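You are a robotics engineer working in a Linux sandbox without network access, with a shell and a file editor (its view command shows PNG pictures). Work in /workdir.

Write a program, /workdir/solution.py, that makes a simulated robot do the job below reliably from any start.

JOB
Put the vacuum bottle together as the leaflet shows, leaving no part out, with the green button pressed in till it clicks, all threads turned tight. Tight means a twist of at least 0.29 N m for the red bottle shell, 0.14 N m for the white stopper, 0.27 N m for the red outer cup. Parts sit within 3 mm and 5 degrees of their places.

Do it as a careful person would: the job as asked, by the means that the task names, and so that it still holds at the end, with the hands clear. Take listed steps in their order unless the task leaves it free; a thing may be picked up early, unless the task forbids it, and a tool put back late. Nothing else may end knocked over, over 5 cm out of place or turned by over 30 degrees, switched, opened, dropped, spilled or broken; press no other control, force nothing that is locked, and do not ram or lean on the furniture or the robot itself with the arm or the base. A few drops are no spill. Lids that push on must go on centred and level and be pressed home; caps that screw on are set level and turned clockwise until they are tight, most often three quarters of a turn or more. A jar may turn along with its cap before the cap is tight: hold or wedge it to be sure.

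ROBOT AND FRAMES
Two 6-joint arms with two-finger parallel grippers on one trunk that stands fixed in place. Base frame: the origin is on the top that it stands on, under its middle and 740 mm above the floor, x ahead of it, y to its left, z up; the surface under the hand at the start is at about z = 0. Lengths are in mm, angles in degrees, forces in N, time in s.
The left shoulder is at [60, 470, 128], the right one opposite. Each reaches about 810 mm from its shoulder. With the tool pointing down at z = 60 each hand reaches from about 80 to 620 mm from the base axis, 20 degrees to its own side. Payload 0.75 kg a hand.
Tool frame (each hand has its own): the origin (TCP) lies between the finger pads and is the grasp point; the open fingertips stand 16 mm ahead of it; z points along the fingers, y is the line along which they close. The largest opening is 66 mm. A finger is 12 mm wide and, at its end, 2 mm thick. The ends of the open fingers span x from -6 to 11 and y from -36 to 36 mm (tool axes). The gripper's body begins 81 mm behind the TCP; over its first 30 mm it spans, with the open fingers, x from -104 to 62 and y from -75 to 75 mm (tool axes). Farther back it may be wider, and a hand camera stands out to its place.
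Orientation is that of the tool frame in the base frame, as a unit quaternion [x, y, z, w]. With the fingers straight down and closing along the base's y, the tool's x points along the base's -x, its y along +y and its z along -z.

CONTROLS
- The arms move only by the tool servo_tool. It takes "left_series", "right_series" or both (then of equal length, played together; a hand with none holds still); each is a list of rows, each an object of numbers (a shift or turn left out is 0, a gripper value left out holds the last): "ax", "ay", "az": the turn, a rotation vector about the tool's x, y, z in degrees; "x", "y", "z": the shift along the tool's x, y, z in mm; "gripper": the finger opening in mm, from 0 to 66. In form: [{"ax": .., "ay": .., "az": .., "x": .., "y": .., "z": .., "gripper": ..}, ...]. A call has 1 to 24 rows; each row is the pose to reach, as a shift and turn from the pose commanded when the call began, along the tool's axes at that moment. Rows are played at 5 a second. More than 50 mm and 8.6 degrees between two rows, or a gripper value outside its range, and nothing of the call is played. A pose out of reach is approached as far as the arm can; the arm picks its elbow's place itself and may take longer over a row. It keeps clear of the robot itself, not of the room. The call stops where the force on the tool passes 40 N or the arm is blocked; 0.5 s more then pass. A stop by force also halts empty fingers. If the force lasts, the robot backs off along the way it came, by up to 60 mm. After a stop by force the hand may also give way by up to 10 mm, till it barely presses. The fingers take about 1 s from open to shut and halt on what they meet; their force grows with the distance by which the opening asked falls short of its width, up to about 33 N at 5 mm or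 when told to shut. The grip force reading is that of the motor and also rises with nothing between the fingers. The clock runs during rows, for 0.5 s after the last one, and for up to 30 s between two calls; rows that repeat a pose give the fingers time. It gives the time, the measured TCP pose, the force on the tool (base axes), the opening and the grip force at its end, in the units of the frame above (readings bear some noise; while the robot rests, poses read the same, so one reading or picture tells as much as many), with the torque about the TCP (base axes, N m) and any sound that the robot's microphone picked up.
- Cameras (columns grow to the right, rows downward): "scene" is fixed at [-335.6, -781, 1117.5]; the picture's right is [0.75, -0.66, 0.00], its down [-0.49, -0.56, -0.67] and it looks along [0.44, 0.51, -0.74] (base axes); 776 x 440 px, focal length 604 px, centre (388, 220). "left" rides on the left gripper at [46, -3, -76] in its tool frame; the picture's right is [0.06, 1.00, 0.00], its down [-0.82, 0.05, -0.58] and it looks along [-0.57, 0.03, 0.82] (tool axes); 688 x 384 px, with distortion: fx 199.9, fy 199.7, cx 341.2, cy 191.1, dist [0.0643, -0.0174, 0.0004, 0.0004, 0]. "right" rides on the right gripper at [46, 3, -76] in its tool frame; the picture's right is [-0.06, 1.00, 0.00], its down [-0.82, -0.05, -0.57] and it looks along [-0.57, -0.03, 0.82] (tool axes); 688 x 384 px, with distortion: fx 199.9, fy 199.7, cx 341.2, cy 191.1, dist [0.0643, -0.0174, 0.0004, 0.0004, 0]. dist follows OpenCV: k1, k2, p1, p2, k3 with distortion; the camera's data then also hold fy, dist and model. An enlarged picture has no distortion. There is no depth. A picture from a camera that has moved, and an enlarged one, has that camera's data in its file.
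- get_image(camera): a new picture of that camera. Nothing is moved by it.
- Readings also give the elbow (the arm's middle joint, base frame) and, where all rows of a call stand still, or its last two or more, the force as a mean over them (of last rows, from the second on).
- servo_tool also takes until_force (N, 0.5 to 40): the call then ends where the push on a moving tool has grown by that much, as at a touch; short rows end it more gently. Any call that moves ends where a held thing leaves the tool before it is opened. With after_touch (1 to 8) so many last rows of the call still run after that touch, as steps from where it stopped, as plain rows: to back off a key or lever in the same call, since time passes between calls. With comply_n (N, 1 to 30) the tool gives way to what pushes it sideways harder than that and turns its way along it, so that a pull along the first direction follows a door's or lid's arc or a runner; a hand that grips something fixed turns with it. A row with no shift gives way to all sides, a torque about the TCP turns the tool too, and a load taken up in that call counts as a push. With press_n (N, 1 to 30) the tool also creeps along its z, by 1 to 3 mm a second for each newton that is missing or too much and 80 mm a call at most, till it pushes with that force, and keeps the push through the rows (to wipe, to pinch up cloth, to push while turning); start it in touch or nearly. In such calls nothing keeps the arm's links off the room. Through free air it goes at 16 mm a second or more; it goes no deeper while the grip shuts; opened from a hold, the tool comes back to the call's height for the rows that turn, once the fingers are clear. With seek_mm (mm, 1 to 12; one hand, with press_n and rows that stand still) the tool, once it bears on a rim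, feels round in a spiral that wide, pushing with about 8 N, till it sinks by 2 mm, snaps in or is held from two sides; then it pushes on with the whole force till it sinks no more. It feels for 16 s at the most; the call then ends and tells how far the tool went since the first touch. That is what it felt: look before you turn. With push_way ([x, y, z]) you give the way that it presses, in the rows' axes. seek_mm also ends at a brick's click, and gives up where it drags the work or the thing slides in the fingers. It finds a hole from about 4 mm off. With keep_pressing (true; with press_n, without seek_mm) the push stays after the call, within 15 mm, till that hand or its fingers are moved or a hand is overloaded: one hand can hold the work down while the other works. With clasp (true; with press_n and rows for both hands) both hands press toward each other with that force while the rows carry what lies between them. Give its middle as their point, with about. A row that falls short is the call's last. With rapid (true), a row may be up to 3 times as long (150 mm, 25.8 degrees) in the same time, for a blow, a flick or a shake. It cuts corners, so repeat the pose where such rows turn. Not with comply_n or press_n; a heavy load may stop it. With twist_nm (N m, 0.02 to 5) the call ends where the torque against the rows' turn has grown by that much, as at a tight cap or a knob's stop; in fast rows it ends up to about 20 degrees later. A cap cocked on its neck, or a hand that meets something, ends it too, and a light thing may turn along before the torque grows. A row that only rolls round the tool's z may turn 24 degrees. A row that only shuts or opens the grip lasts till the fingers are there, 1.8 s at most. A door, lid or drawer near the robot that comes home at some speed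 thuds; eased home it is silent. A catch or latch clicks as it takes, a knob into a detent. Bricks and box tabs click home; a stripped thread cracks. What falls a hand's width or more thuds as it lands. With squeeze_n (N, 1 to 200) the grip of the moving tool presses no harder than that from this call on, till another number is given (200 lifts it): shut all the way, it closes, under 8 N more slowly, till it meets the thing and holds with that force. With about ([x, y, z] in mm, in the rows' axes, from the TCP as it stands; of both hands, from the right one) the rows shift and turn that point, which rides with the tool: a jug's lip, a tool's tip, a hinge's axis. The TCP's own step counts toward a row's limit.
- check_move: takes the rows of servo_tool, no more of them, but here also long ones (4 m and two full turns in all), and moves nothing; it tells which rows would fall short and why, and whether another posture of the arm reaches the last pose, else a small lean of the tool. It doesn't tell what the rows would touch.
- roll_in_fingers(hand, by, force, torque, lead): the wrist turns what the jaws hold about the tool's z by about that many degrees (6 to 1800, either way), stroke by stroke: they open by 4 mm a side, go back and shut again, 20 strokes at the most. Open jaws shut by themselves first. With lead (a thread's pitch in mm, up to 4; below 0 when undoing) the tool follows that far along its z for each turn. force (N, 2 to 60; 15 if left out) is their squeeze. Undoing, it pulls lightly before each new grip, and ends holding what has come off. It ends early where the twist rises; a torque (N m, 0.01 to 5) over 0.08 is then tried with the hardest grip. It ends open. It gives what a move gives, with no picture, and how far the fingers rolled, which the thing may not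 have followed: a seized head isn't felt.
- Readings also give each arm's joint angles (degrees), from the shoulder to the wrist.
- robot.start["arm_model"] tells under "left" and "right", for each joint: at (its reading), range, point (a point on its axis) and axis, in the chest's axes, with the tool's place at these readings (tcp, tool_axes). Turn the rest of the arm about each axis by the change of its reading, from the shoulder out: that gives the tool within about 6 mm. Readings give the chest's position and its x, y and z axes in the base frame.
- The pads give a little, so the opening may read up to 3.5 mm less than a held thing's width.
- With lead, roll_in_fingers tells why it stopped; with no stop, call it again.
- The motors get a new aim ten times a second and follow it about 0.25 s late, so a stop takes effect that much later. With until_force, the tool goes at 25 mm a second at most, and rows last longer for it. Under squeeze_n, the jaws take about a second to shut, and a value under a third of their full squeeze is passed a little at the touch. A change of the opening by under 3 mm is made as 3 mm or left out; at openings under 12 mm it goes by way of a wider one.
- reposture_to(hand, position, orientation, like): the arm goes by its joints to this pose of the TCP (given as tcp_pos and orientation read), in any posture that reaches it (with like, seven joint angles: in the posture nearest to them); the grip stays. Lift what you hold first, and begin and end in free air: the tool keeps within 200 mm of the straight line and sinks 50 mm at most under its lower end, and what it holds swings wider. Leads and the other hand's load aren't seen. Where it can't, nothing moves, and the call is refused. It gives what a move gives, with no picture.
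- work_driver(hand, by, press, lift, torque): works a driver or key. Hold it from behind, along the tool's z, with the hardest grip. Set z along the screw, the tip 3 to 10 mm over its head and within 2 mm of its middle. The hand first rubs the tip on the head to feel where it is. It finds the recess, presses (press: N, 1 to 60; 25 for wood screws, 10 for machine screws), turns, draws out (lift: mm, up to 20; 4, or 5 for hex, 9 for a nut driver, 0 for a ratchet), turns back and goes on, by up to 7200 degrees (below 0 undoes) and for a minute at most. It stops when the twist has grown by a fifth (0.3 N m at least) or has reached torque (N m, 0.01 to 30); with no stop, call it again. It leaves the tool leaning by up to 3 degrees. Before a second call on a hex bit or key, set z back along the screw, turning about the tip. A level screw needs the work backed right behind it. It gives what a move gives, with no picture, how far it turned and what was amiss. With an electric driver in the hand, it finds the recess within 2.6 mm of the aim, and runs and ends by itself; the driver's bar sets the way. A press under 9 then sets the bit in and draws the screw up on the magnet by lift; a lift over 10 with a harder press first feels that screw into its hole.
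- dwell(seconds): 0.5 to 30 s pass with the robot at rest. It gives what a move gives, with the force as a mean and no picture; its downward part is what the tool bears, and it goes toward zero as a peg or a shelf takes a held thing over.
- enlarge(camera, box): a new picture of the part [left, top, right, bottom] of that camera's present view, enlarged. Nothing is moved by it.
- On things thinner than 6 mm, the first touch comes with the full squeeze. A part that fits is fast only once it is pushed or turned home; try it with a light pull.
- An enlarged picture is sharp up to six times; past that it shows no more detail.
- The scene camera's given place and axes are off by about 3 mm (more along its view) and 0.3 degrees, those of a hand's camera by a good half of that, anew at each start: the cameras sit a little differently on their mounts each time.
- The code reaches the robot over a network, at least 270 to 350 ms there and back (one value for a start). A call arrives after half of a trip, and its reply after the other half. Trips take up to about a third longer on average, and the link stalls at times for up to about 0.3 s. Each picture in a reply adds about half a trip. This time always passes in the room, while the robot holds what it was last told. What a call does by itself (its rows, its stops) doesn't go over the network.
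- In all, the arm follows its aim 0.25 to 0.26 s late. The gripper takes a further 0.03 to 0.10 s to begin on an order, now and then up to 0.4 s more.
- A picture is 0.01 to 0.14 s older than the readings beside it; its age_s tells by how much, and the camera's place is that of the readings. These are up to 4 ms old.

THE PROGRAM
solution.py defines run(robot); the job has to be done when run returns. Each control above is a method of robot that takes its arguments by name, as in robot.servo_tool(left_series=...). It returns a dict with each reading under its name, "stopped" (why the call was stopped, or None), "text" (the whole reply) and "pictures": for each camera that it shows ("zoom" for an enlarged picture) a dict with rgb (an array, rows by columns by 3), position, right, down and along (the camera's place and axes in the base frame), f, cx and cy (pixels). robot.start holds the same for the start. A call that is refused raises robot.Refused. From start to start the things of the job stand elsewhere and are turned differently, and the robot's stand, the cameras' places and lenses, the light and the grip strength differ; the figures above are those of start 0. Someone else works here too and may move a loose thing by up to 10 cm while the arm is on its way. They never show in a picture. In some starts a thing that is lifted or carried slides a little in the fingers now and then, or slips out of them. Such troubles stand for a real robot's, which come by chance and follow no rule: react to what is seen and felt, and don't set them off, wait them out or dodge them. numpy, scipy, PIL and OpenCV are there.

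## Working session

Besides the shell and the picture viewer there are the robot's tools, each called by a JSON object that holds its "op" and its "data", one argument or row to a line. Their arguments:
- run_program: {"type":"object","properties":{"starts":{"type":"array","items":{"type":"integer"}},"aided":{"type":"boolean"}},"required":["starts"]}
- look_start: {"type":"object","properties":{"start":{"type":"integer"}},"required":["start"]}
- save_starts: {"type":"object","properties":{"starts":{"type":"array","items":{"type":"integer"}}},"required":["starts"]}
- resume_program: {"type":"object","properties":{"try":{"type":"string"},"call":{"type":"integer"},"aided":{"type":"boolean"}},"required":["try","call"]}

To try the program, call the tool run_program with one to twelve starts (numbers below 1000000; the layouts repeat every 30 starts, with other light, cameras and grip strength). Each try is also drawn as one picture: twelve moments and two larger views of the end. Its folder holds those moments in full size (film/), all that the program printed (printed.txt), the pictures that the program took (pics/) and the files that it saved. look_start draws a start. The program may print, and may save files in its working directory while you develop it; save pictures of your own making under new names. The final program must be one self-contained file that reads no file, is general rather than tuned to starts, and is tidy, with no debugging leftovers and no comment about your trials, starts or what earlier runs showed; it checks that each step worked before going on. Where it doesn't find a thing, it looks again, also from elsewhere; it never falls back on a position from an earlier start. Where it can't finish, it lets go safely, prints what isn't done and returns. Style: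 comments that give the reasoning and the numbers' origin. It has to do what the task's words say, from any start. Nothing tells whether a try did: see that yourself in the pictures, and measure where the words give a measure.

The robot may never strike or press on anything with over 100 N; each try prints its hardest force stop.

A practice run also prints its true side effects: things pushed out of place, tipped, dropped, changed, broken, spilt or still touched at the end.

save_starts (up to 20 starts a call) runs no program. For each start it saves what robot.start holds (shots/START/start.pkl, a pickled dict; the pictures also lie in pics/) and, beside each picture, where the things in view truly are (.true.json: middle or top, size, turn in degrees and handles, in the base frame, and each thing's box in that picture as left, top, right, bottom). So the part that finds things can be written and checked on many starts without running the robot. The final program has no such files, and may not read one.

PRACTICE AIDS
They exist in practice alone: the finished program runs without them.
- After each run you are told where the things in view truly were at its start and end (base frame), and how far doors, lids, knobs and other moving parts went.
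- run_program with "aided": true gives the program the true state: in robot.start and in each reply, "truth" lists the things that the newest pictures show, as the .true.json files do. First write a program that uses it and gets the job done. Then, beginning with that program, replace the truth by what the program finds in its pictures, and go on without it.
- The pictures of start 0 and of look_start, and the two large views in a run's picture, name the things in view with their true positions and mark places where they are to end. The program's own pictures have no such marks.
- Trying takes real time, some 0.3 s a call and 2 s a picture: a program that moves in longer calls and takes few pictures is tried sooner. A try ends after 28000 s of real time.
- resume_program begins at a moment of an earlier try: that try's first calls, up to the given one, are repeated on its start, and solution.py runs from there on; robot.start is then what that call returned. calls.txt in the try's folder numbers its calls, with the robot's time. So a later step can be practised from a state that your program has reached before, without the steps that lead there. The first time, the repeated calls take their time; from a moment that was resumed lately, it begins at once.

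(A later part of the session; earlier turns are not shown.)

```bash
cd /workdir && wc -l src/*.py && ls runs | tail -8
```

```text
   101 src/10_frames.py
   211 src/20_shapes.py
   114 src/30_arm.py
   216 src/40_view.py
   230 src/50_belief.py
   170 src/60_motion.py
   230 src/65_plan.py
   168 src/68_search.py
   214 src/70_eyes.py
   650 src/80_job.py
  2304 total
030_start82
030_start84
030_start85
031_start65
032_start84
033_start84
034_start84
035_start84
```

```bash
cd /workdir && cat src/80_job.py | head -520
```

```text
# ---------------------------------------------------------------------------------------------
# Handling single parts.

class Hands:
    # Postures from which a hand's camera overlooks the table: (side, yaw, shoulder, elbow, pitch).
    LOOKOUTS = [('right', 30, -20, 90, 95), ('right', 0, -10, 80, 105), ('right', 60, -10, 80, 100),
                ('right', 25, -45, 115, 110), ('right', 75, -45, 115, 110), ('right', -15, -45, 115, 110),
                ('left', -40, -20, 90, 95), ('left', -10, -10, 80, 105), ('left', -65, -10, 80, 100),
                ('left', -35, -45, 115, 110), ('left', -80, -45, 115, 110)]

    def __init__(self, robot):
        self.belief = Belief(robot.start)
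        self.arms = Arms(robot, self.belief)
        self.eyes = Eyes(self.arms, self.belief)
        self.planner = Planner(self.belief)
        self.parking = {}
        self.grips = dict(GRIPS)  # the grip in use for each part
        self.gripped = {}  # the opening at which each hand came to hold something

    def go(self, side, joints, opening=None):
        held = next((name for name in PARTS if self.belief.holder(name) == side), None)
        opening = None if held else opening
        for room in (25, 12):
            stations = self.planner.route(side, joints, opening or self.belief.opening[side], held, room)
            if stations:
                return self.arms.travel(side, stations, 0.8 if held else 1, opening=opening)
        raise Setback('there is no free way')

    def park(self, *sides):
        for side in sides:
            if abs(self.belief.true_joints(side) - self.parking[side]).max() > 8 * DEG:
                self.go(side, self.parking[side], FULL_OPENING)

    def withdraw(self, side):
        """Draws open fingers away from what lies between them: backward, or sideways at the arm's full stretch."""
        hand, pieces = self.belief.locate(side), self.planner.obstacles(side) + self.planner.floor()
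        options = []
        for way in ((0, 0, -BACK_OFF), (0, 0, -BACK_OFF / 2), (55, 0, -15), (-55, 0, -15), (55, 0, 0), (-55, 0, 0)):
            joints = joints_for(side, hand @ shift(way))
            if leeway(joints) > -2 * DEG:
                options.append((self.planner.gap(side, joints, self.belief.opening[side], pieces), way))
        for gap, way in options:
            if gap > min(8, max(options)[0] - 1):
                return self.arms.line(side, hand @ shift(way))

    def reach(self, name, side, grasp):
        """Brings the open fingers round a part, with a look from afar and two from close by."""
        belief, arms, eyes = self.belief, self.arms, self.eyes
        planned = belief.locate(name)

        def goal(back):
            if not belief.knows(name):
                raise Setback('it is no longer where it was')
            pose = belief.locate(name)
            if (length(twist_between(planned, pose, PARTS[name].centre)[:3]) > 15
                    or angle_between(planned[:3, 2], pose[:3, 2]) > 15 * DEG):
                raise Setback('it lies otherwise than was thought')
            if name != 'ring':  # a round part's turn about its own axis means nothing
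                pose = shift(pose[:3, 3] - planned[:3, 3]) @ swing(planned[:3, 2], pose[:3, 2], planned[:3, 3]) @ planned
            return pose @ grasp @ shift(-EZ * back)

        def confirm():
            if name not in eyes.look(side, np.r_[eyes.skin(name), carry(belief.locate(side), FINGERTIP[None])], 2):
                if not belief.knows(name) or belief.tint(eyes.view, name)[1] < 0.2:
                    belief.forget(name)

        self.park(other(side))
        self.go(side, joints_for(side, goal(BACK_OFF)), self.grips[name].opening)
        eyes.look(side)
        if eyes.missing():
            eyes.scan(side)
        goal(0)
        eyes.examine(side, name)
        near = min(BACK_OFF, max(0, 16 - carry(inverse(grasp), PARTS[name].skin)[:, 2].min()) + 6)
        arms.line(side, goal(near))
        confirm()
        arms.settle(side, goal(near), tolerance=1, slack=3)
        arms.line(side, goal(0), 8)
        confirm()
        arms.settle(side, goal(0), tolerance=1, slack=1.2)
        if length(twist_between(belief.locate(side), goal(0), FINGERTIP)[:3]) > 4:
            belief.forget(name)
            raise Setback('the fingers did not get round it')

    def seize(self, name, side):
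        grip = self.grips[name]
        self.gripped[side] = width = self.arms.grip(side, grip.shut)
        log('GRIP', name, width, self.arms.reply[side + '_finger_force'])
        if not grip.least < width < grip.width + 3:
            self.belief.forget(name)
            raise Setback('the fingers did not close on it')

    def loosen_grip(self, name, side):
        self.arms.follow(side, [self.belief.true_joints(side)], learn=False)  # takes the strain off the arm
        self.arms.grip(side, self.grips[name].width + 10)
        self.gripped.pop(side, None)

    def check_hold(self, name, side, points=None, magnify=2):
        """Looks how a part sits in the fingers; it may have slid, or slipped out."""
        belief = self.belief
        belief.loosen(name, spread(0.7, 1))
        seen = name in self.eyes.look(side, points, magnify)
        log('HOLD', name, seen, belief.opening[side], belief.tint(self.eyes.view, name))
        if belief.opening[side] < self.gripped[side] - 1.8 and not seen or not seen and belief.tint(self.eyes.view, name)[1] < 0.1:
            belief.forget(name)
            raise Setback('it slipped out of the fingers')

    def pick(self, name, side, grasp, rise):
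        belief = self.belief
        self.reach(name, side, grasp)
        self.seize(name, side)
        belief.attach(name, side)
        belief.loosen(name, spread(1.5, 2))
        self.arms.line(side, shift(EZ * rise) @ belief.locate(side), 8)
        self.check_hold(name, side, self.eyes.skin(name))

    def aligned(self, name, side, target):
        """The hand's pose, near its present one, that puts the held part on the target's axis."""
        hand, part = self.belief.locate(side), self.belief.locate(name)
        if name == 'ring':
            return target @ inverse(part) @ hand
        return shift(target[:3, 3] - part[:3, 3]) @ swing(part[:3, 2], target[:3, 2], part[:3, 3]) @ hand

    def hover(self, name, side, target):
        """Lines the held part up with a target, which is a function because each look may correct it."""
        belief = self.belief
        for round_number in range(4):
            goal, point = self.aligned(name, side, target()), belief.relative(name, side)[:3, 3]
            miss = twist_between(belief.locate(side), goal, point)
            log('MISS', miss[:3], miss[3:] / DEG, 'sd', np.sqrt(np.diag(belief.doubt(name, 'foot')))[:3])
            self.arms.settle(side, goal, point, slack=2.5)
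            if round_number and length(miss[:2]) < 1:
                break
            self.check_hold(name, side, self.eyes.skin(name, *belief.stack()[-2:]), 3)

    def sink(self, name, side, target, height, force=0, stride=8):
        """Lowers the held part along the vertical of a target, in strides so that no great force
        builds up, until it is at a height over it or bears on something. Returns its height."""
        def level():
            return self.belief.locate(name)[2, 3] - target[2, 3]

        push = 0
        while True:
            before = level()
            goal = max(height, before - stride)
            path = self.arms.straight(side, self.aligned(name, side, shift(EZ * goal) @ target), 4)
            if self.arms.follow(side, path + path[-1:] * 2, np.r_[np.zeros(len(path)), push / 2, push], learn=False):
                raise Setback('the hand was stopped')
            log('SINK', name, 'to', float(goal), 'F', push, 'got', self.belief.locate(name)[:3, 3] - target[:3, 3])
            if level() < height + 1.2:
                return level()
            if before - level() < max(0.4 * (before - goal), 0.7):
                if push >= force:
                    return level()
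                push = min(force, push + 4)

    def let_go(self, name, side, parent):
        belief = self.belief
        self.loosen_grip(name, side)
        belief.attach(name, parent)
        belief.loosen(name, spread(1.5, 2))
        if parent:
            belief.loosen(parent, spread((2, 2, 0), 0))
        self.withdraw(side)

    def set_down(self, name, side, place, grasp):
        self.park(other(side))
        self.go(side, joints_for(side, shift(EZ * 40) @ place @ grasp))
        self.check_hold(name, side)
        self.arms.line(side, self.aligned(name, side, shift(EZ * 12) @ place), 8)
        self.check_hold(name, side)
        self.arms.settle(side, self.aligned(name, side, shift(EZ * 8) @ place), slack=2.5)
        self.sink(name, side, place, -3, 2, 5)
        self.let_go(name, side, None)
        self.eyes.look(side)

    def bear_down(self, side, pose, most, home):
        """Pushes the hand straight down from a pose, harder whenever it sticks, until it bears with the most
        force or something clicks. Returns how far it sank; home is how far it is meant to."""
        arms, force, sunk = self.arms, 4, pose[2, 3] - self.belief.locate(side)[2, 3]
        while True:
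            goal = shift(-EZ * (sunk + np.clip(home - sunk, 0, 3))) @ pose
            stopped = arms.follow(side, [joints_for(side, goal)] * 2, force, learn=False)
            before, sunk = sunk, pose[2, 3] - self.belief.locate(side)[2, 3]
            log('PUSH', force, 'sunk', sunk, 'off', (self.belief.locate(side) - pose)[:2, 3], 'F', arms.reply[side + '_force'], arms.sounds[-1])
            if stopped or 'snap' in arms.sounds[-1] or sunk > home + 6 or force >= most and sunk - before < 0.7:
                return sunk
            if sunk - before < 1.5:
                force = min(most, force + 5)


# ---------------------------------------------------------------------------------------------
# The job.

class Fit:
    """How a part goes on, in heights over its seat: where it has to thread into a narrow place, where the
    fingers let go of it, and whether it then bears on the stack or is still free."""

    def __init__(self, gates, release=0, bears=True):
        self.gates, self.release, self.bears = gates, release, bears


# The threads are 6 mm long. The gasket sticks on the neck's tip. The bumper has to be let go where the
# finger inside it comes near the shell's shoulder, and slides on from there.
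FITS = {
    'cushion': Fit([12]), 'liner': Fit([14]), 'gasket': Fit([21.6], 17.6), 'shell': Fit([155, 12], 6),
    'bumper': Fit([172], 110, False), 'ring': Fit([37, 25], 2, False), 'strainer': Fit([34]), 'stopper': Fit([18], 6),
    'button': Fit([5], 2, False), 'inner cup': Fit([39, 30]), 'outer cup': Fit([61, 17], 6),
}
# The twist that the job asks for in N m, and the push in N that keeps the foot from turning along.
THREADS = {'shell': (0.29, 10), 'stopper': (0.14, 6), 'outer cup': (0.27, 6)}
# How the other parts are pressed: the opening, the offset from the axis and the most force in N. Gasket and button
# are push fits; the fingers slide down on either side of the liner's neck. The rest is only pressed if it sticks.
PRESSES = {'cushion': (50, 0, 12), 'liner': (27, 0, 8), 'gasket': (35.5, 0, 24), 'bumper': (0, 46.5, 20),
           'ring': (54, 0, 10), 'strainer': (22, 0, 10), 'button': (6, 0, 26), 'inner cup': (24, 0, 10)}


class Job(Hands):
    TRIES = 8  # for each part

    def __init__(self, robot):
        super().__init__(robot)
        self.done = ['foot']
        self.handled = {}  # what has been in the fingers, and so may have landed on the stack: since which call
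        self.efforts = dict.fromkeys(PARTS, 0)  # how often each part was made fast

    def seat(self, name):
        """Where a part belongs; the ring's eye points to the right, as in the leaflet's top view."""
        base = {'liner': 'cushion', 'gasket': 'liner'}.get(name, 'foot')
        if not self.belief.knows(base):
            raise Setback('the bottle is no longer where it was')
        return shift(carry(self.belief.locate(base), EZ * (PARTS[name].seat - PARTS[base].seat))) @ turn(-EZ * 92 * DEG)

    def misfit(self, name):
        """How far a part is off its seat: sideways, upward and by tilt."""
        pose, seat = self.belief.locate(name), self.seat(name)
        offset = carry(pose, PARTS[name].centre) - carry(seat, PARTS[name].centre)
        return length(offset[:2]), offset[2], angle_between(pose[:3, 2], EZ)

    def entry(self, name):
        """How far above its seat a part is well clear of the stack."""
        return max(PARTS[n].seat + PARTS[n].height for n in self.done) - PARTS[name].seat + 20

    def on_seat(self, name):
        """Whether a part lies where the fingers are meant to leave it, or lower."""
        if self.belief.bodies[name].parent != 'foot':
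            return False
        sideways, height, tilt = self.misfit(name)
        log('ON SEAT?', name, sideways, height, tilt / DEG)
        return sideways < 5 and height < FITS[name].release + 4.5 and tilt < (15 if name == 'gasket' else 7) * DEG

    # ----- finding

    def begin(self):
        if not self.eyes.find_board():
            for side in SIDES:
                self.arms.travel(side, [np.r_[0, FOLDED[0][:2], 0, FOLDED[0][2], 0] * DEG])
            if not self.eyes.find_board():
                raise Setback('the board was not found')
        self.parking = {side: self.planner.aside(side) for side in SIDES}
        log('PARKING', [q / DEG for q in self.parking.values()])

    def find_all(self, name):
        """Brings the belief up to date before a part is fetched; what the scene camera misses, the hands look for."""
        belief, eyes = self.belief, self.eyes

        def scan_stack(camera):
            if name in eyes.missing() and belief.knows('foot') and name in self.handled:
                eyes.seek_on_stack(camera, name, self.entry(name) - 20)

        if belief.holder(name):  # the bottle was moved, and mostly it still shows from where the hand is
            eyes.scan(belief.holder(name))
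            eyes.survey()
            if not eyes.missing():
                return
        self.park(*SIDES)
        scan_stack('scene')
        eyes.survey()
        for side, yaw, shoulder, elbow, pitch in self.LOOKOUTS:
            if not eyes.missing():
                break
            log('LOOKOUT', side, yaw, eyes.missing())
            with contextlib.suppress(Setback):  # another lookout may do
                self.park(other(side))
                self.go(side, np.array([yaw, shoulder, elbow, 0, pitch, 0]) * DEG, FULL_OPENING)
                eyes.scan(side)
                scan_stack(side)
        if not (belief.knows(name) and belief.knows('foot')):
            raise Setback('it was not found')

    # ----- bringing a part to its seat

    def seat_stations(self, name):
        release = FITS[name].release
        return self.planner.stations(name, GRIPS[name], shift(EZ * release) @ self.seat(name),
                                     self.entry(name) - release, letting_go=True)

    def best_stopover(self, name, arrival):
        """The place on the board from which a part is best taken on; arrival(place) is (cost, ...) of getting there."""
        planner, seat, best = self.planner, self.seat_stations(name), (np.inf, None, None)
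        for lying, places in enumerate(planner.resting_places(name)):
            for place in places:
                way = arrival(place)
                if way[0] < best[0]:
                    onward = planner.cheapest(GRIPS[name], planner.stations(name, GRIPS[name], place, 40), seat)[0]
                    cost = way[0] + min(onward, 25 + 10 * lying)  # a further stopover may still help
                    if cost < best[0]:
                        best = (cost, place, way)
            if best[0] < 20:
                break
        return best

    def fetch(self, name):
        """Picks a part up, for its seat if one grasp will do for both ends. Returns whether it does."""
        planner, (sideways, height, tilt) = self.planner, self.misfit(name)
        grip = self.grips[name] = ACROSS_GASKET if name == 'gasket' and tilt > 18 * DEG else GRIPS[name]
        rise = max(40, self.entry(name) - height) if sideways < 20 else 40
        take, inverted = planner.stations(name, grip, self.belief.locate(name), rise), tilt > 130 * DEG
        cost, side, grasp = np.inf, None, None
        if grip is GRIPS[name]:
            cost, side, grasp = planner.cheapest(grip, take, self.seat_stations(name), inverted)
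        log('PLAN', name, cost, side)
        direct = cost < 16
        if not direct:
            total, _, way = self.best_stopover(name, lambda place: planner.cheapest(
                grip, take, planner.stations(name, grip, place, 40, letting_go=True), inverted))
            log('STOPOVER', total, way and way[:2])
            direct = cost < total + 4
            if not direct and way is None:
                raise Setback('no hand can get at it')
            side, grasp = (side, grasp) if direct else way[1:]
        self.handled[name] = len(self.arms.sounds)
        self.pick(name, side, grasp, rise)
        return direct

    def stop_over(self, name):
        """Sets the held part down where another grasp, or the other hand, can take it."""
        side = self.belief.holder(name)
        base = inverse(self.belief.relative(name, side))
        cost, place, way = self.best_stopover(
            name, lambda place: self.planner.best_station(side, name, base, self.grips[name].width + 6, place, 40))
        log('SET DOWN', cost, place is not None and place[:3, 2:].T)
        if way is None:
            raise Setback('there is no place to set it down')
        self.set_down(name, side, place, way[1])

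    def put_on(self, name):
        """Takes the held part to its seat and lets it go there."""
        belief, fit, side = self.belief, FITS[name], self.belief.holder(name)
        base = inverse(belief.relative(name, side))
        for release in fit.release + np.array([0, 1.5, 3]):  # a deep grip has to let go a little earlier
            cost, grasp = self.planner.best_station(side, name, base, GRIPS[name].width + 6,
                                                    shift(EZ * release) @ self.seat(name), self.entry(name) - release)
            if grasp is not None and self.grips[name] is GRIPS[name]:
                break
        else:
            return self.stop_over(name)
        log('HOVER', name, cost, release)
        self.park(other(side))
        self.go(side, joints_for(side, shift(EZ * self.entry(name)) @ self.seat(name) @ grasp))
        belief.loosen(name, spread(1, 1.5))
        belief.loosen('foot', spread((2, 2, 0), 0))
        self.check_hold(name, side)
        for gate in fit.gates:
            self.thread_in(name, side, gate, max(gate - 8, release))
        self.sink(name, side, self.seat(name), release - 3 * fit.bears, 8 * fit.bears)
        belief.loosen('foot', spread((1, 1, 0), 0))
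        self.check_hold(name, side, self.eyes.skin(name), 3)
        log('DOWN?', name, np.array(self.misfit(name)) / [1, 1, DEG])
        if (np.array(self.misfit(name)) > (4, release + 4.5, 10 * DEG)).any():
            raise Setback('it does not go down to its seat')
        self.let_go(name, side, 'foot')
        if name == 'bumper':  # it slides on out of this hand's sight
            belief.forget(name)
        self.inspect(name, side, fit.release)

    def thread_in(self, name, side, gate, below):
        """Lowers the held part past a narrow place; where it catches, it is lifted and tried again a little aside.
        The tightest places leave 1 mm of play, so two rings of six tries cover an error of 4 mm."""
        if self.misfit(name)[1] > gate + 50:
            self.sink(name, side, self.seat(name), gate + 15, stride=20)
        for offset in np.r_[np.zeros((2, 3)), 1.7 * round_about(6), 3 * round_about(6, 30 * DEG)]:
            def target(height=gate + 5):
                return shift(offset + EZ * height) @ self.seat(name)

            log('PECK', name, gate, offset)
            self.eyes.look('scene', self.eyes.skin(name, *self.done))
            self.hover(name, side, target)
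            if self.sink(name, side, target(0), below, 4) < below + 3.5:
                return
            self.arms.line(side, shift(EZ * 8) @ self.belief.locate(side), 4)
            self.belief.loosen(name, spread(1.5, 2))
            self.belief.loosen('foot', spread((1.5, 1.5, 0), 0))
        raise Setback('it catches on the rim')

    def inspect(self, name, side, height=0):
        """Looks whether a part is on the stack at some height over its seat, first with the hand that left it."""
        belief, seen = self.belief, []
        for camera in (side, 'scene'):
            if belief.knows(name):
                seen += self.eyes.look(camera, self.eyes.skin(name, *self.done), 6 if camera == 'scene' else 2)
            self.park(side)
        if name not in seen:
            belief.forget(name)
        if not belief.knows(name) or (np.array(self.misfit(name)) > (2.5, height + 2.5, 4 * DEG)).any():
            self.view_from_aside(name)
        if not belief.knows(name):
            raise Setback('it is not seen on the bottle')

    def view_from_aside(self, name):
        """Heights show badly from above, so in doubt a hand looks at the stack from 200 mm, some 30 degrees up."""
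        belief, seat, options = self.belief, self.seat(name), []
        for side, lean in itertools.product(SIDES, (-45, 75, -30, 60)):
            base = shift(EZ * (PARTS[name].height + 20)) @ turn(EY * (180 + lean) * DEG) @ shift(-120 * EZ)
            cost, hand = self.planner.best_station(side, 'foot', base, FULL_OPENING, seat, 0)
            options.append((cost + 2 * (lean in (-30, 60)), side, hand))
        cost, side, hand = min(options, key=lambda option: option[0])
        log('ASIDE', name, cost, side)
        if hand is None:
            return
        self.park(other(side))
        self.go(side, joints_for(side, seat @ hand), FULL_OPENING)
        self.eyes.look(side)
        if belief.knows(name):
            belief.loosen(name, spread(1.5, 2))
            if name not in self.eyes.look(side, self.eyes.skin(name, *self.done), 3):
                belief.forget(name)
        if not belief.knows(name) and belief.knows('foot'):
            self.eyes.seek_on_stack(side, name, self.entry(name) - 20)

    # ----- making it fast

    def press(self, name):
        """Pushes a part down with the fingertips."""
        belief, arms, height = self.belief, self.arms, self.misfit(name)[1]
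        opening, offset, most = PRESSES[name]
        best = (np.inf,)
        for lean, side in itertools.product(leans(range(0, 76, 15)), SIDES):
            cost = (lean / 20) ** 2
            if cost < best[0]:
                base = pressing_pose((offset * np.sign(lean), 0, PARTS[name].height), lean * DEG)
                more, grasp = self.planner.best_station(side, name, base, opening, self.seat(name), height + 30)
                if cost + more < best[0]:
                    best = (cost + more, side, grasp, lean)
        log('PRESS', name, best[0], best[1:2], best[3:])
        if len(best) == 1:
            raise Setback('no hand can press it')
        side, grasp = best[1:3]

        def above(gap):
            if not belief.knows(name):
                raise Setback('it is no longer where it was')
            return shift(belief.locate(name)[:3, 3] - self.seat(name)[:3, 3] + EZ * gap) @ self.seat(name) @ grasp

        self.park(other(side))
        self.go(side, joints_for(side, above(30)), opening)
        self.eyes.look(side)
        arms.line(side, above(5), 6)
        self.eyes.look(side, self.eyes.skin(name), 3)
        arms.settle(side, above(4), slack=2.5)
        start, height = above(0), self.misfit(name)[1]
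        arms.line(side, start, 3, learn=False)
        sunk = self.bear_down(side, start, most, height)
        arms.follow(side, [belief.true_joints(side)], learn=False)
        arms.line(side, shift(EZ * 30) @ start, 6)
        belief.put(name, shift(EZ * (PARTS[name].seat + max(0, height - sunk))), spread((1, 1, 3), 3), 'foot')
        self.inspect(name, side)

    def screw(self, name):
        """Turns a part that sits on its thread clockwise, stroke by stroke, until it is tight."""
        belief, arms, grip = self.belief, self.arms, GRIPS[name]
        side = min(SIDES, key=lambda side: length(belief.centre('foot') - SHOULDER[side]))
        belief.assume(name, 'foot', self.upright(name, self.misfit(name)[1]), spread((0.7, 0.7, 50), (0.7, 0.7, 50)))
        # Near its full stretch the arm can stand over the bottle, but has to come in leaning.
        stations = self.planner.stations(name, grip, belief.locate(name), 0)
        lean = min(leans((0, 15, 30)), key=lambda lean: stations(side, lean, False)[0] + (lean / 20) ** 2)
        cost, grasp = stations(side, lean, False)
        log('SCREW', name, side, lean, cost)
        if grasp is None:
            raise Setback('no hand can get at it')
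        self.reach(name, side, grasp)
        grasp = grasp @ inverse(grip.pose(lean * DEG)) @ grip.pose(0)
        arms.line(side, belief.locate(name) @ grasp, 5)
        twists = [0]
        for _ in range(5):  # the threads take two turns, which is a little over two strokes
            self.wind_back(name, side)
            self.seize(name, side)
            tight = self.stroke(name, side, twists)
            self.loosen_grip(name, side)
            if tight:
                break
        self.withdraw(side)
        self.inspect(name, side)
        if not tight:
            raise Setback('it did not get tight')

    def upright(self, name, height):
        """A part's pose on the foot's axis at a height over its seat, turned about that axis as it is."""
        pose = self.belief.relative(name, 'foot')
        return shift(EZ * (PARTS[name].seat + height)) @ swing(pose[:3, 2], EZ) @ shift(-pose[:3, 3]) @ pose

    def wind_back(self, name, side):
        """Turns the open fingers round a part to the start of the wrist's range, and centres them by a look."""
        belief, base = self.belief, GRIPS[name].pose(0)

        def hand(spin):
            pose = shift(belief.locate(name)[:3, 3]) @ base
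            return turn(EZ * (joints_for(side, pose)[5] - spin), belief.locate(name)[:3, 3]) @ pose

        spins = np.linspace(belief.true_joints(side)[5], -160 * DEG, 41)[1:]
        if self.arms.follow(side, [joints_for(side, hand(spin)) for spin in spins]):
            raise Setback('the hand was stopped')
        belief.loosen('foot', spread((1.5, 1.5, 0), 0))
        self.eyes.look(side, self.eyes.skin(name), 2)
        if not belief.knows(name):
            raise Setback('it is no longer where it was')
        self.arms.settle(side, hand(spins[-1]), PAD, slack=1.5)

    def stroke(self, name, side, twists):
        """One clockwise stroke, with the twists read on the way added to a list. Returns whether it got tight.
```

```bash
cd /workdir && sed -n 520,660p src/80_job.py
```

```text
        """One clockwise stroke, with the twists read on the way added to a list. Returns whether it got tight.

        The wrist's own friction adds up to 0.05 N m to the reading and a free thread reads up to 0.10.
        Half as much again as is asked will do; so will a few steps safely over it, where the grip slips first.
        """
        belief, (asked, push) = self.belief, THREADS[name]
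        start, axis, turned = belief.locate(side), belief.locate(name)[:3, 3], 0
        tight = False
        while turned < 320 and not tight:
            step = min(6 if twists[-1] > 0.15 else 20, 320 - turned)
            lowered = shift(EZ * (belief.locate(side)[2, 3] - start[2, 3] - 0.2))
            path = [joints_for(side, lowered @ turn(-EZ * (turned + step * share) * DEG, axis) @ start)
                    for share in (0.25, 0.5, 0.75, 1)]
            if self.arms.follow(side, path, push, learn=False):
                raise Setback('the hand was stopped')
            turned += step
            twists.append(self.arms.twist(side))
            log('TURN', turned, 'M', twists[-1], 'dz', belief.locate(side)[2, 3] - start[2, 3], 'w', belief.opening[side], self.arms.sounds[-1].replace('None', ''))
            tight = twists[-1] > 1.5 * asked + 0.05 or sum(twist > asked + 0.08 for twist in twists) > 5
        height = 0 if tight else max(0, self.misfit(name)[1] - 3 * turned / 360)
        belief.put(name, self.upright(name, height), spread((0.4, 0.4, 2.5), 0.4), 'foot')
        return tight

    def clicked(self):
        return any('snap' in sound for sound in self.arms.sounds[self.handled['button']:])

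    def make_fast(self, name):
        """Screws or presses a part home, and checks by eye that it is."""
        def home(limit):  # once it is down and level, the stack leaves it no room sideways
            _, height, tilt = self.misfit(name)
            return height < limit and tilt < 5 * DEG

        self.efforts[name] += 1
        if name in THREADS:
            self.screw(name)
        elif not home(2.5) or name == 'button' and not self.clicked():
            self.press(name)
        if name == 'button' and not self.clicked():
            raise Setback('it did not click')
        log('SEATED?', name, np.array(self.misfit(name)) / [1, 1, DEG])
        # Heights are seen to within 2 mm only, which is allowed for once a part has twice refused to go lower.
        if not home(3 if self.efforts[name] < 3 else 5):
            self.belief.forget(name)
            raise Setback('it is not home')
        play = {'cushion': 0.6, 'liner': 0.8, 'gasket': 1, 'bumper': 0.8, 'ring': 1.2, 'strainer': 1, 'inner cup': 1.2}
        self.belief.assume(name, 'foot', self.upright(name, 0),
                           spread((play.get(name, 0.3),) * 2 + (0.5,), (0.5, 0.5, 50)))

    # ----- the whole

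    def advance(self, name):
        """Takes a part from wherever it is to its place."""
        belief = self.belief
        if not belief.knows('foot'):
            self.find_all(name)
        if not belief.holder(name) and not self.on_seat(name):
            self.find_all(name)
            if not self.on_seat(name) and not self.fetch(name):
                return self.stop_over(name)
        if belief.holder(name):
            self.put_on(name)
        if self.on_seat(name):
            self.make_fast(name)
            self.done.append(name)

    def recover(self, name):
        """Gets the hands out of whatever went wrong; a part that is still held is lifted clear of the stack."""
        belief, arms = self.belief, self.arms
        for side in SIDES:
            try:
                if side in arms.adrift:
                    arms.anchor(side)
                if belief.holder(name) == side:
                    self.check_hold(name, side)
                    sideways, height, _ = self.misfit(name)
                    if sideways < 20 and height < self.entry(name):
                        arms.line(side, shift(EZ * (self.entry(name) - height)) @ belief.locate(side), 8)
                    continue
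            except Setback:
                if belief.holder(name) == side:
                    continue
            try:
                if side in self.gripped:
                    self.loosen_grip(name, side)
                if abs(belief.true_joints(side) - self.parking[side]).max() > 8 * DEG:
                    self.withdraw(side)
                    self.park(side)
            except Setback:
                pass  # the next try plans a new way from here

    def assemble(self):
        tries = dict.fromkeys(PARTS, 0)
        while len(self.done) < len(PARTS):
            name = list(PARTS)[len(self.done)]
            tries[name] += 1
            if tries[name] > self.TRIES:
                break
            log('STEP', name, tries[name], checkpoint(self, name.split()[0] + str(tries[name])))
            try:
                self.advance(name)
            except Setback as setback:
                log('SETBACK', name, setback)
                print(f'{name}: {setback}')
                self.recover(name)
            # A part that was knocked off again has to be put back, and so has all that came after it.
            self.done = list(itertools.takewhile(self.belief.stack().__contains__, self.done))

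    def leave(self):
        """Sets down what may still be held, if need be right under the hand, and takes the hands away."""
        belief = self.belief
        for name in filter(belief.holder, PARTS):
            try:
                self.stop_over(name)
            except Setback:
                side = belief.holder(name)
                if side:
                    self.sink(name, side, belief.locate(name), -400, 3)
                    self.let_go(name, side, None)
        self.park(*SIDES)


def run(robot):
    job = Job(robot)
    try:
        job.begin()
        job.assemble()
        job.leave()
    except Setback as setback:
        print(setback)
    left = list(PARTS)[len(job.done):]
    print('Not done: ' + ', '.join(left) if left else 'The bottle is put together.')
```

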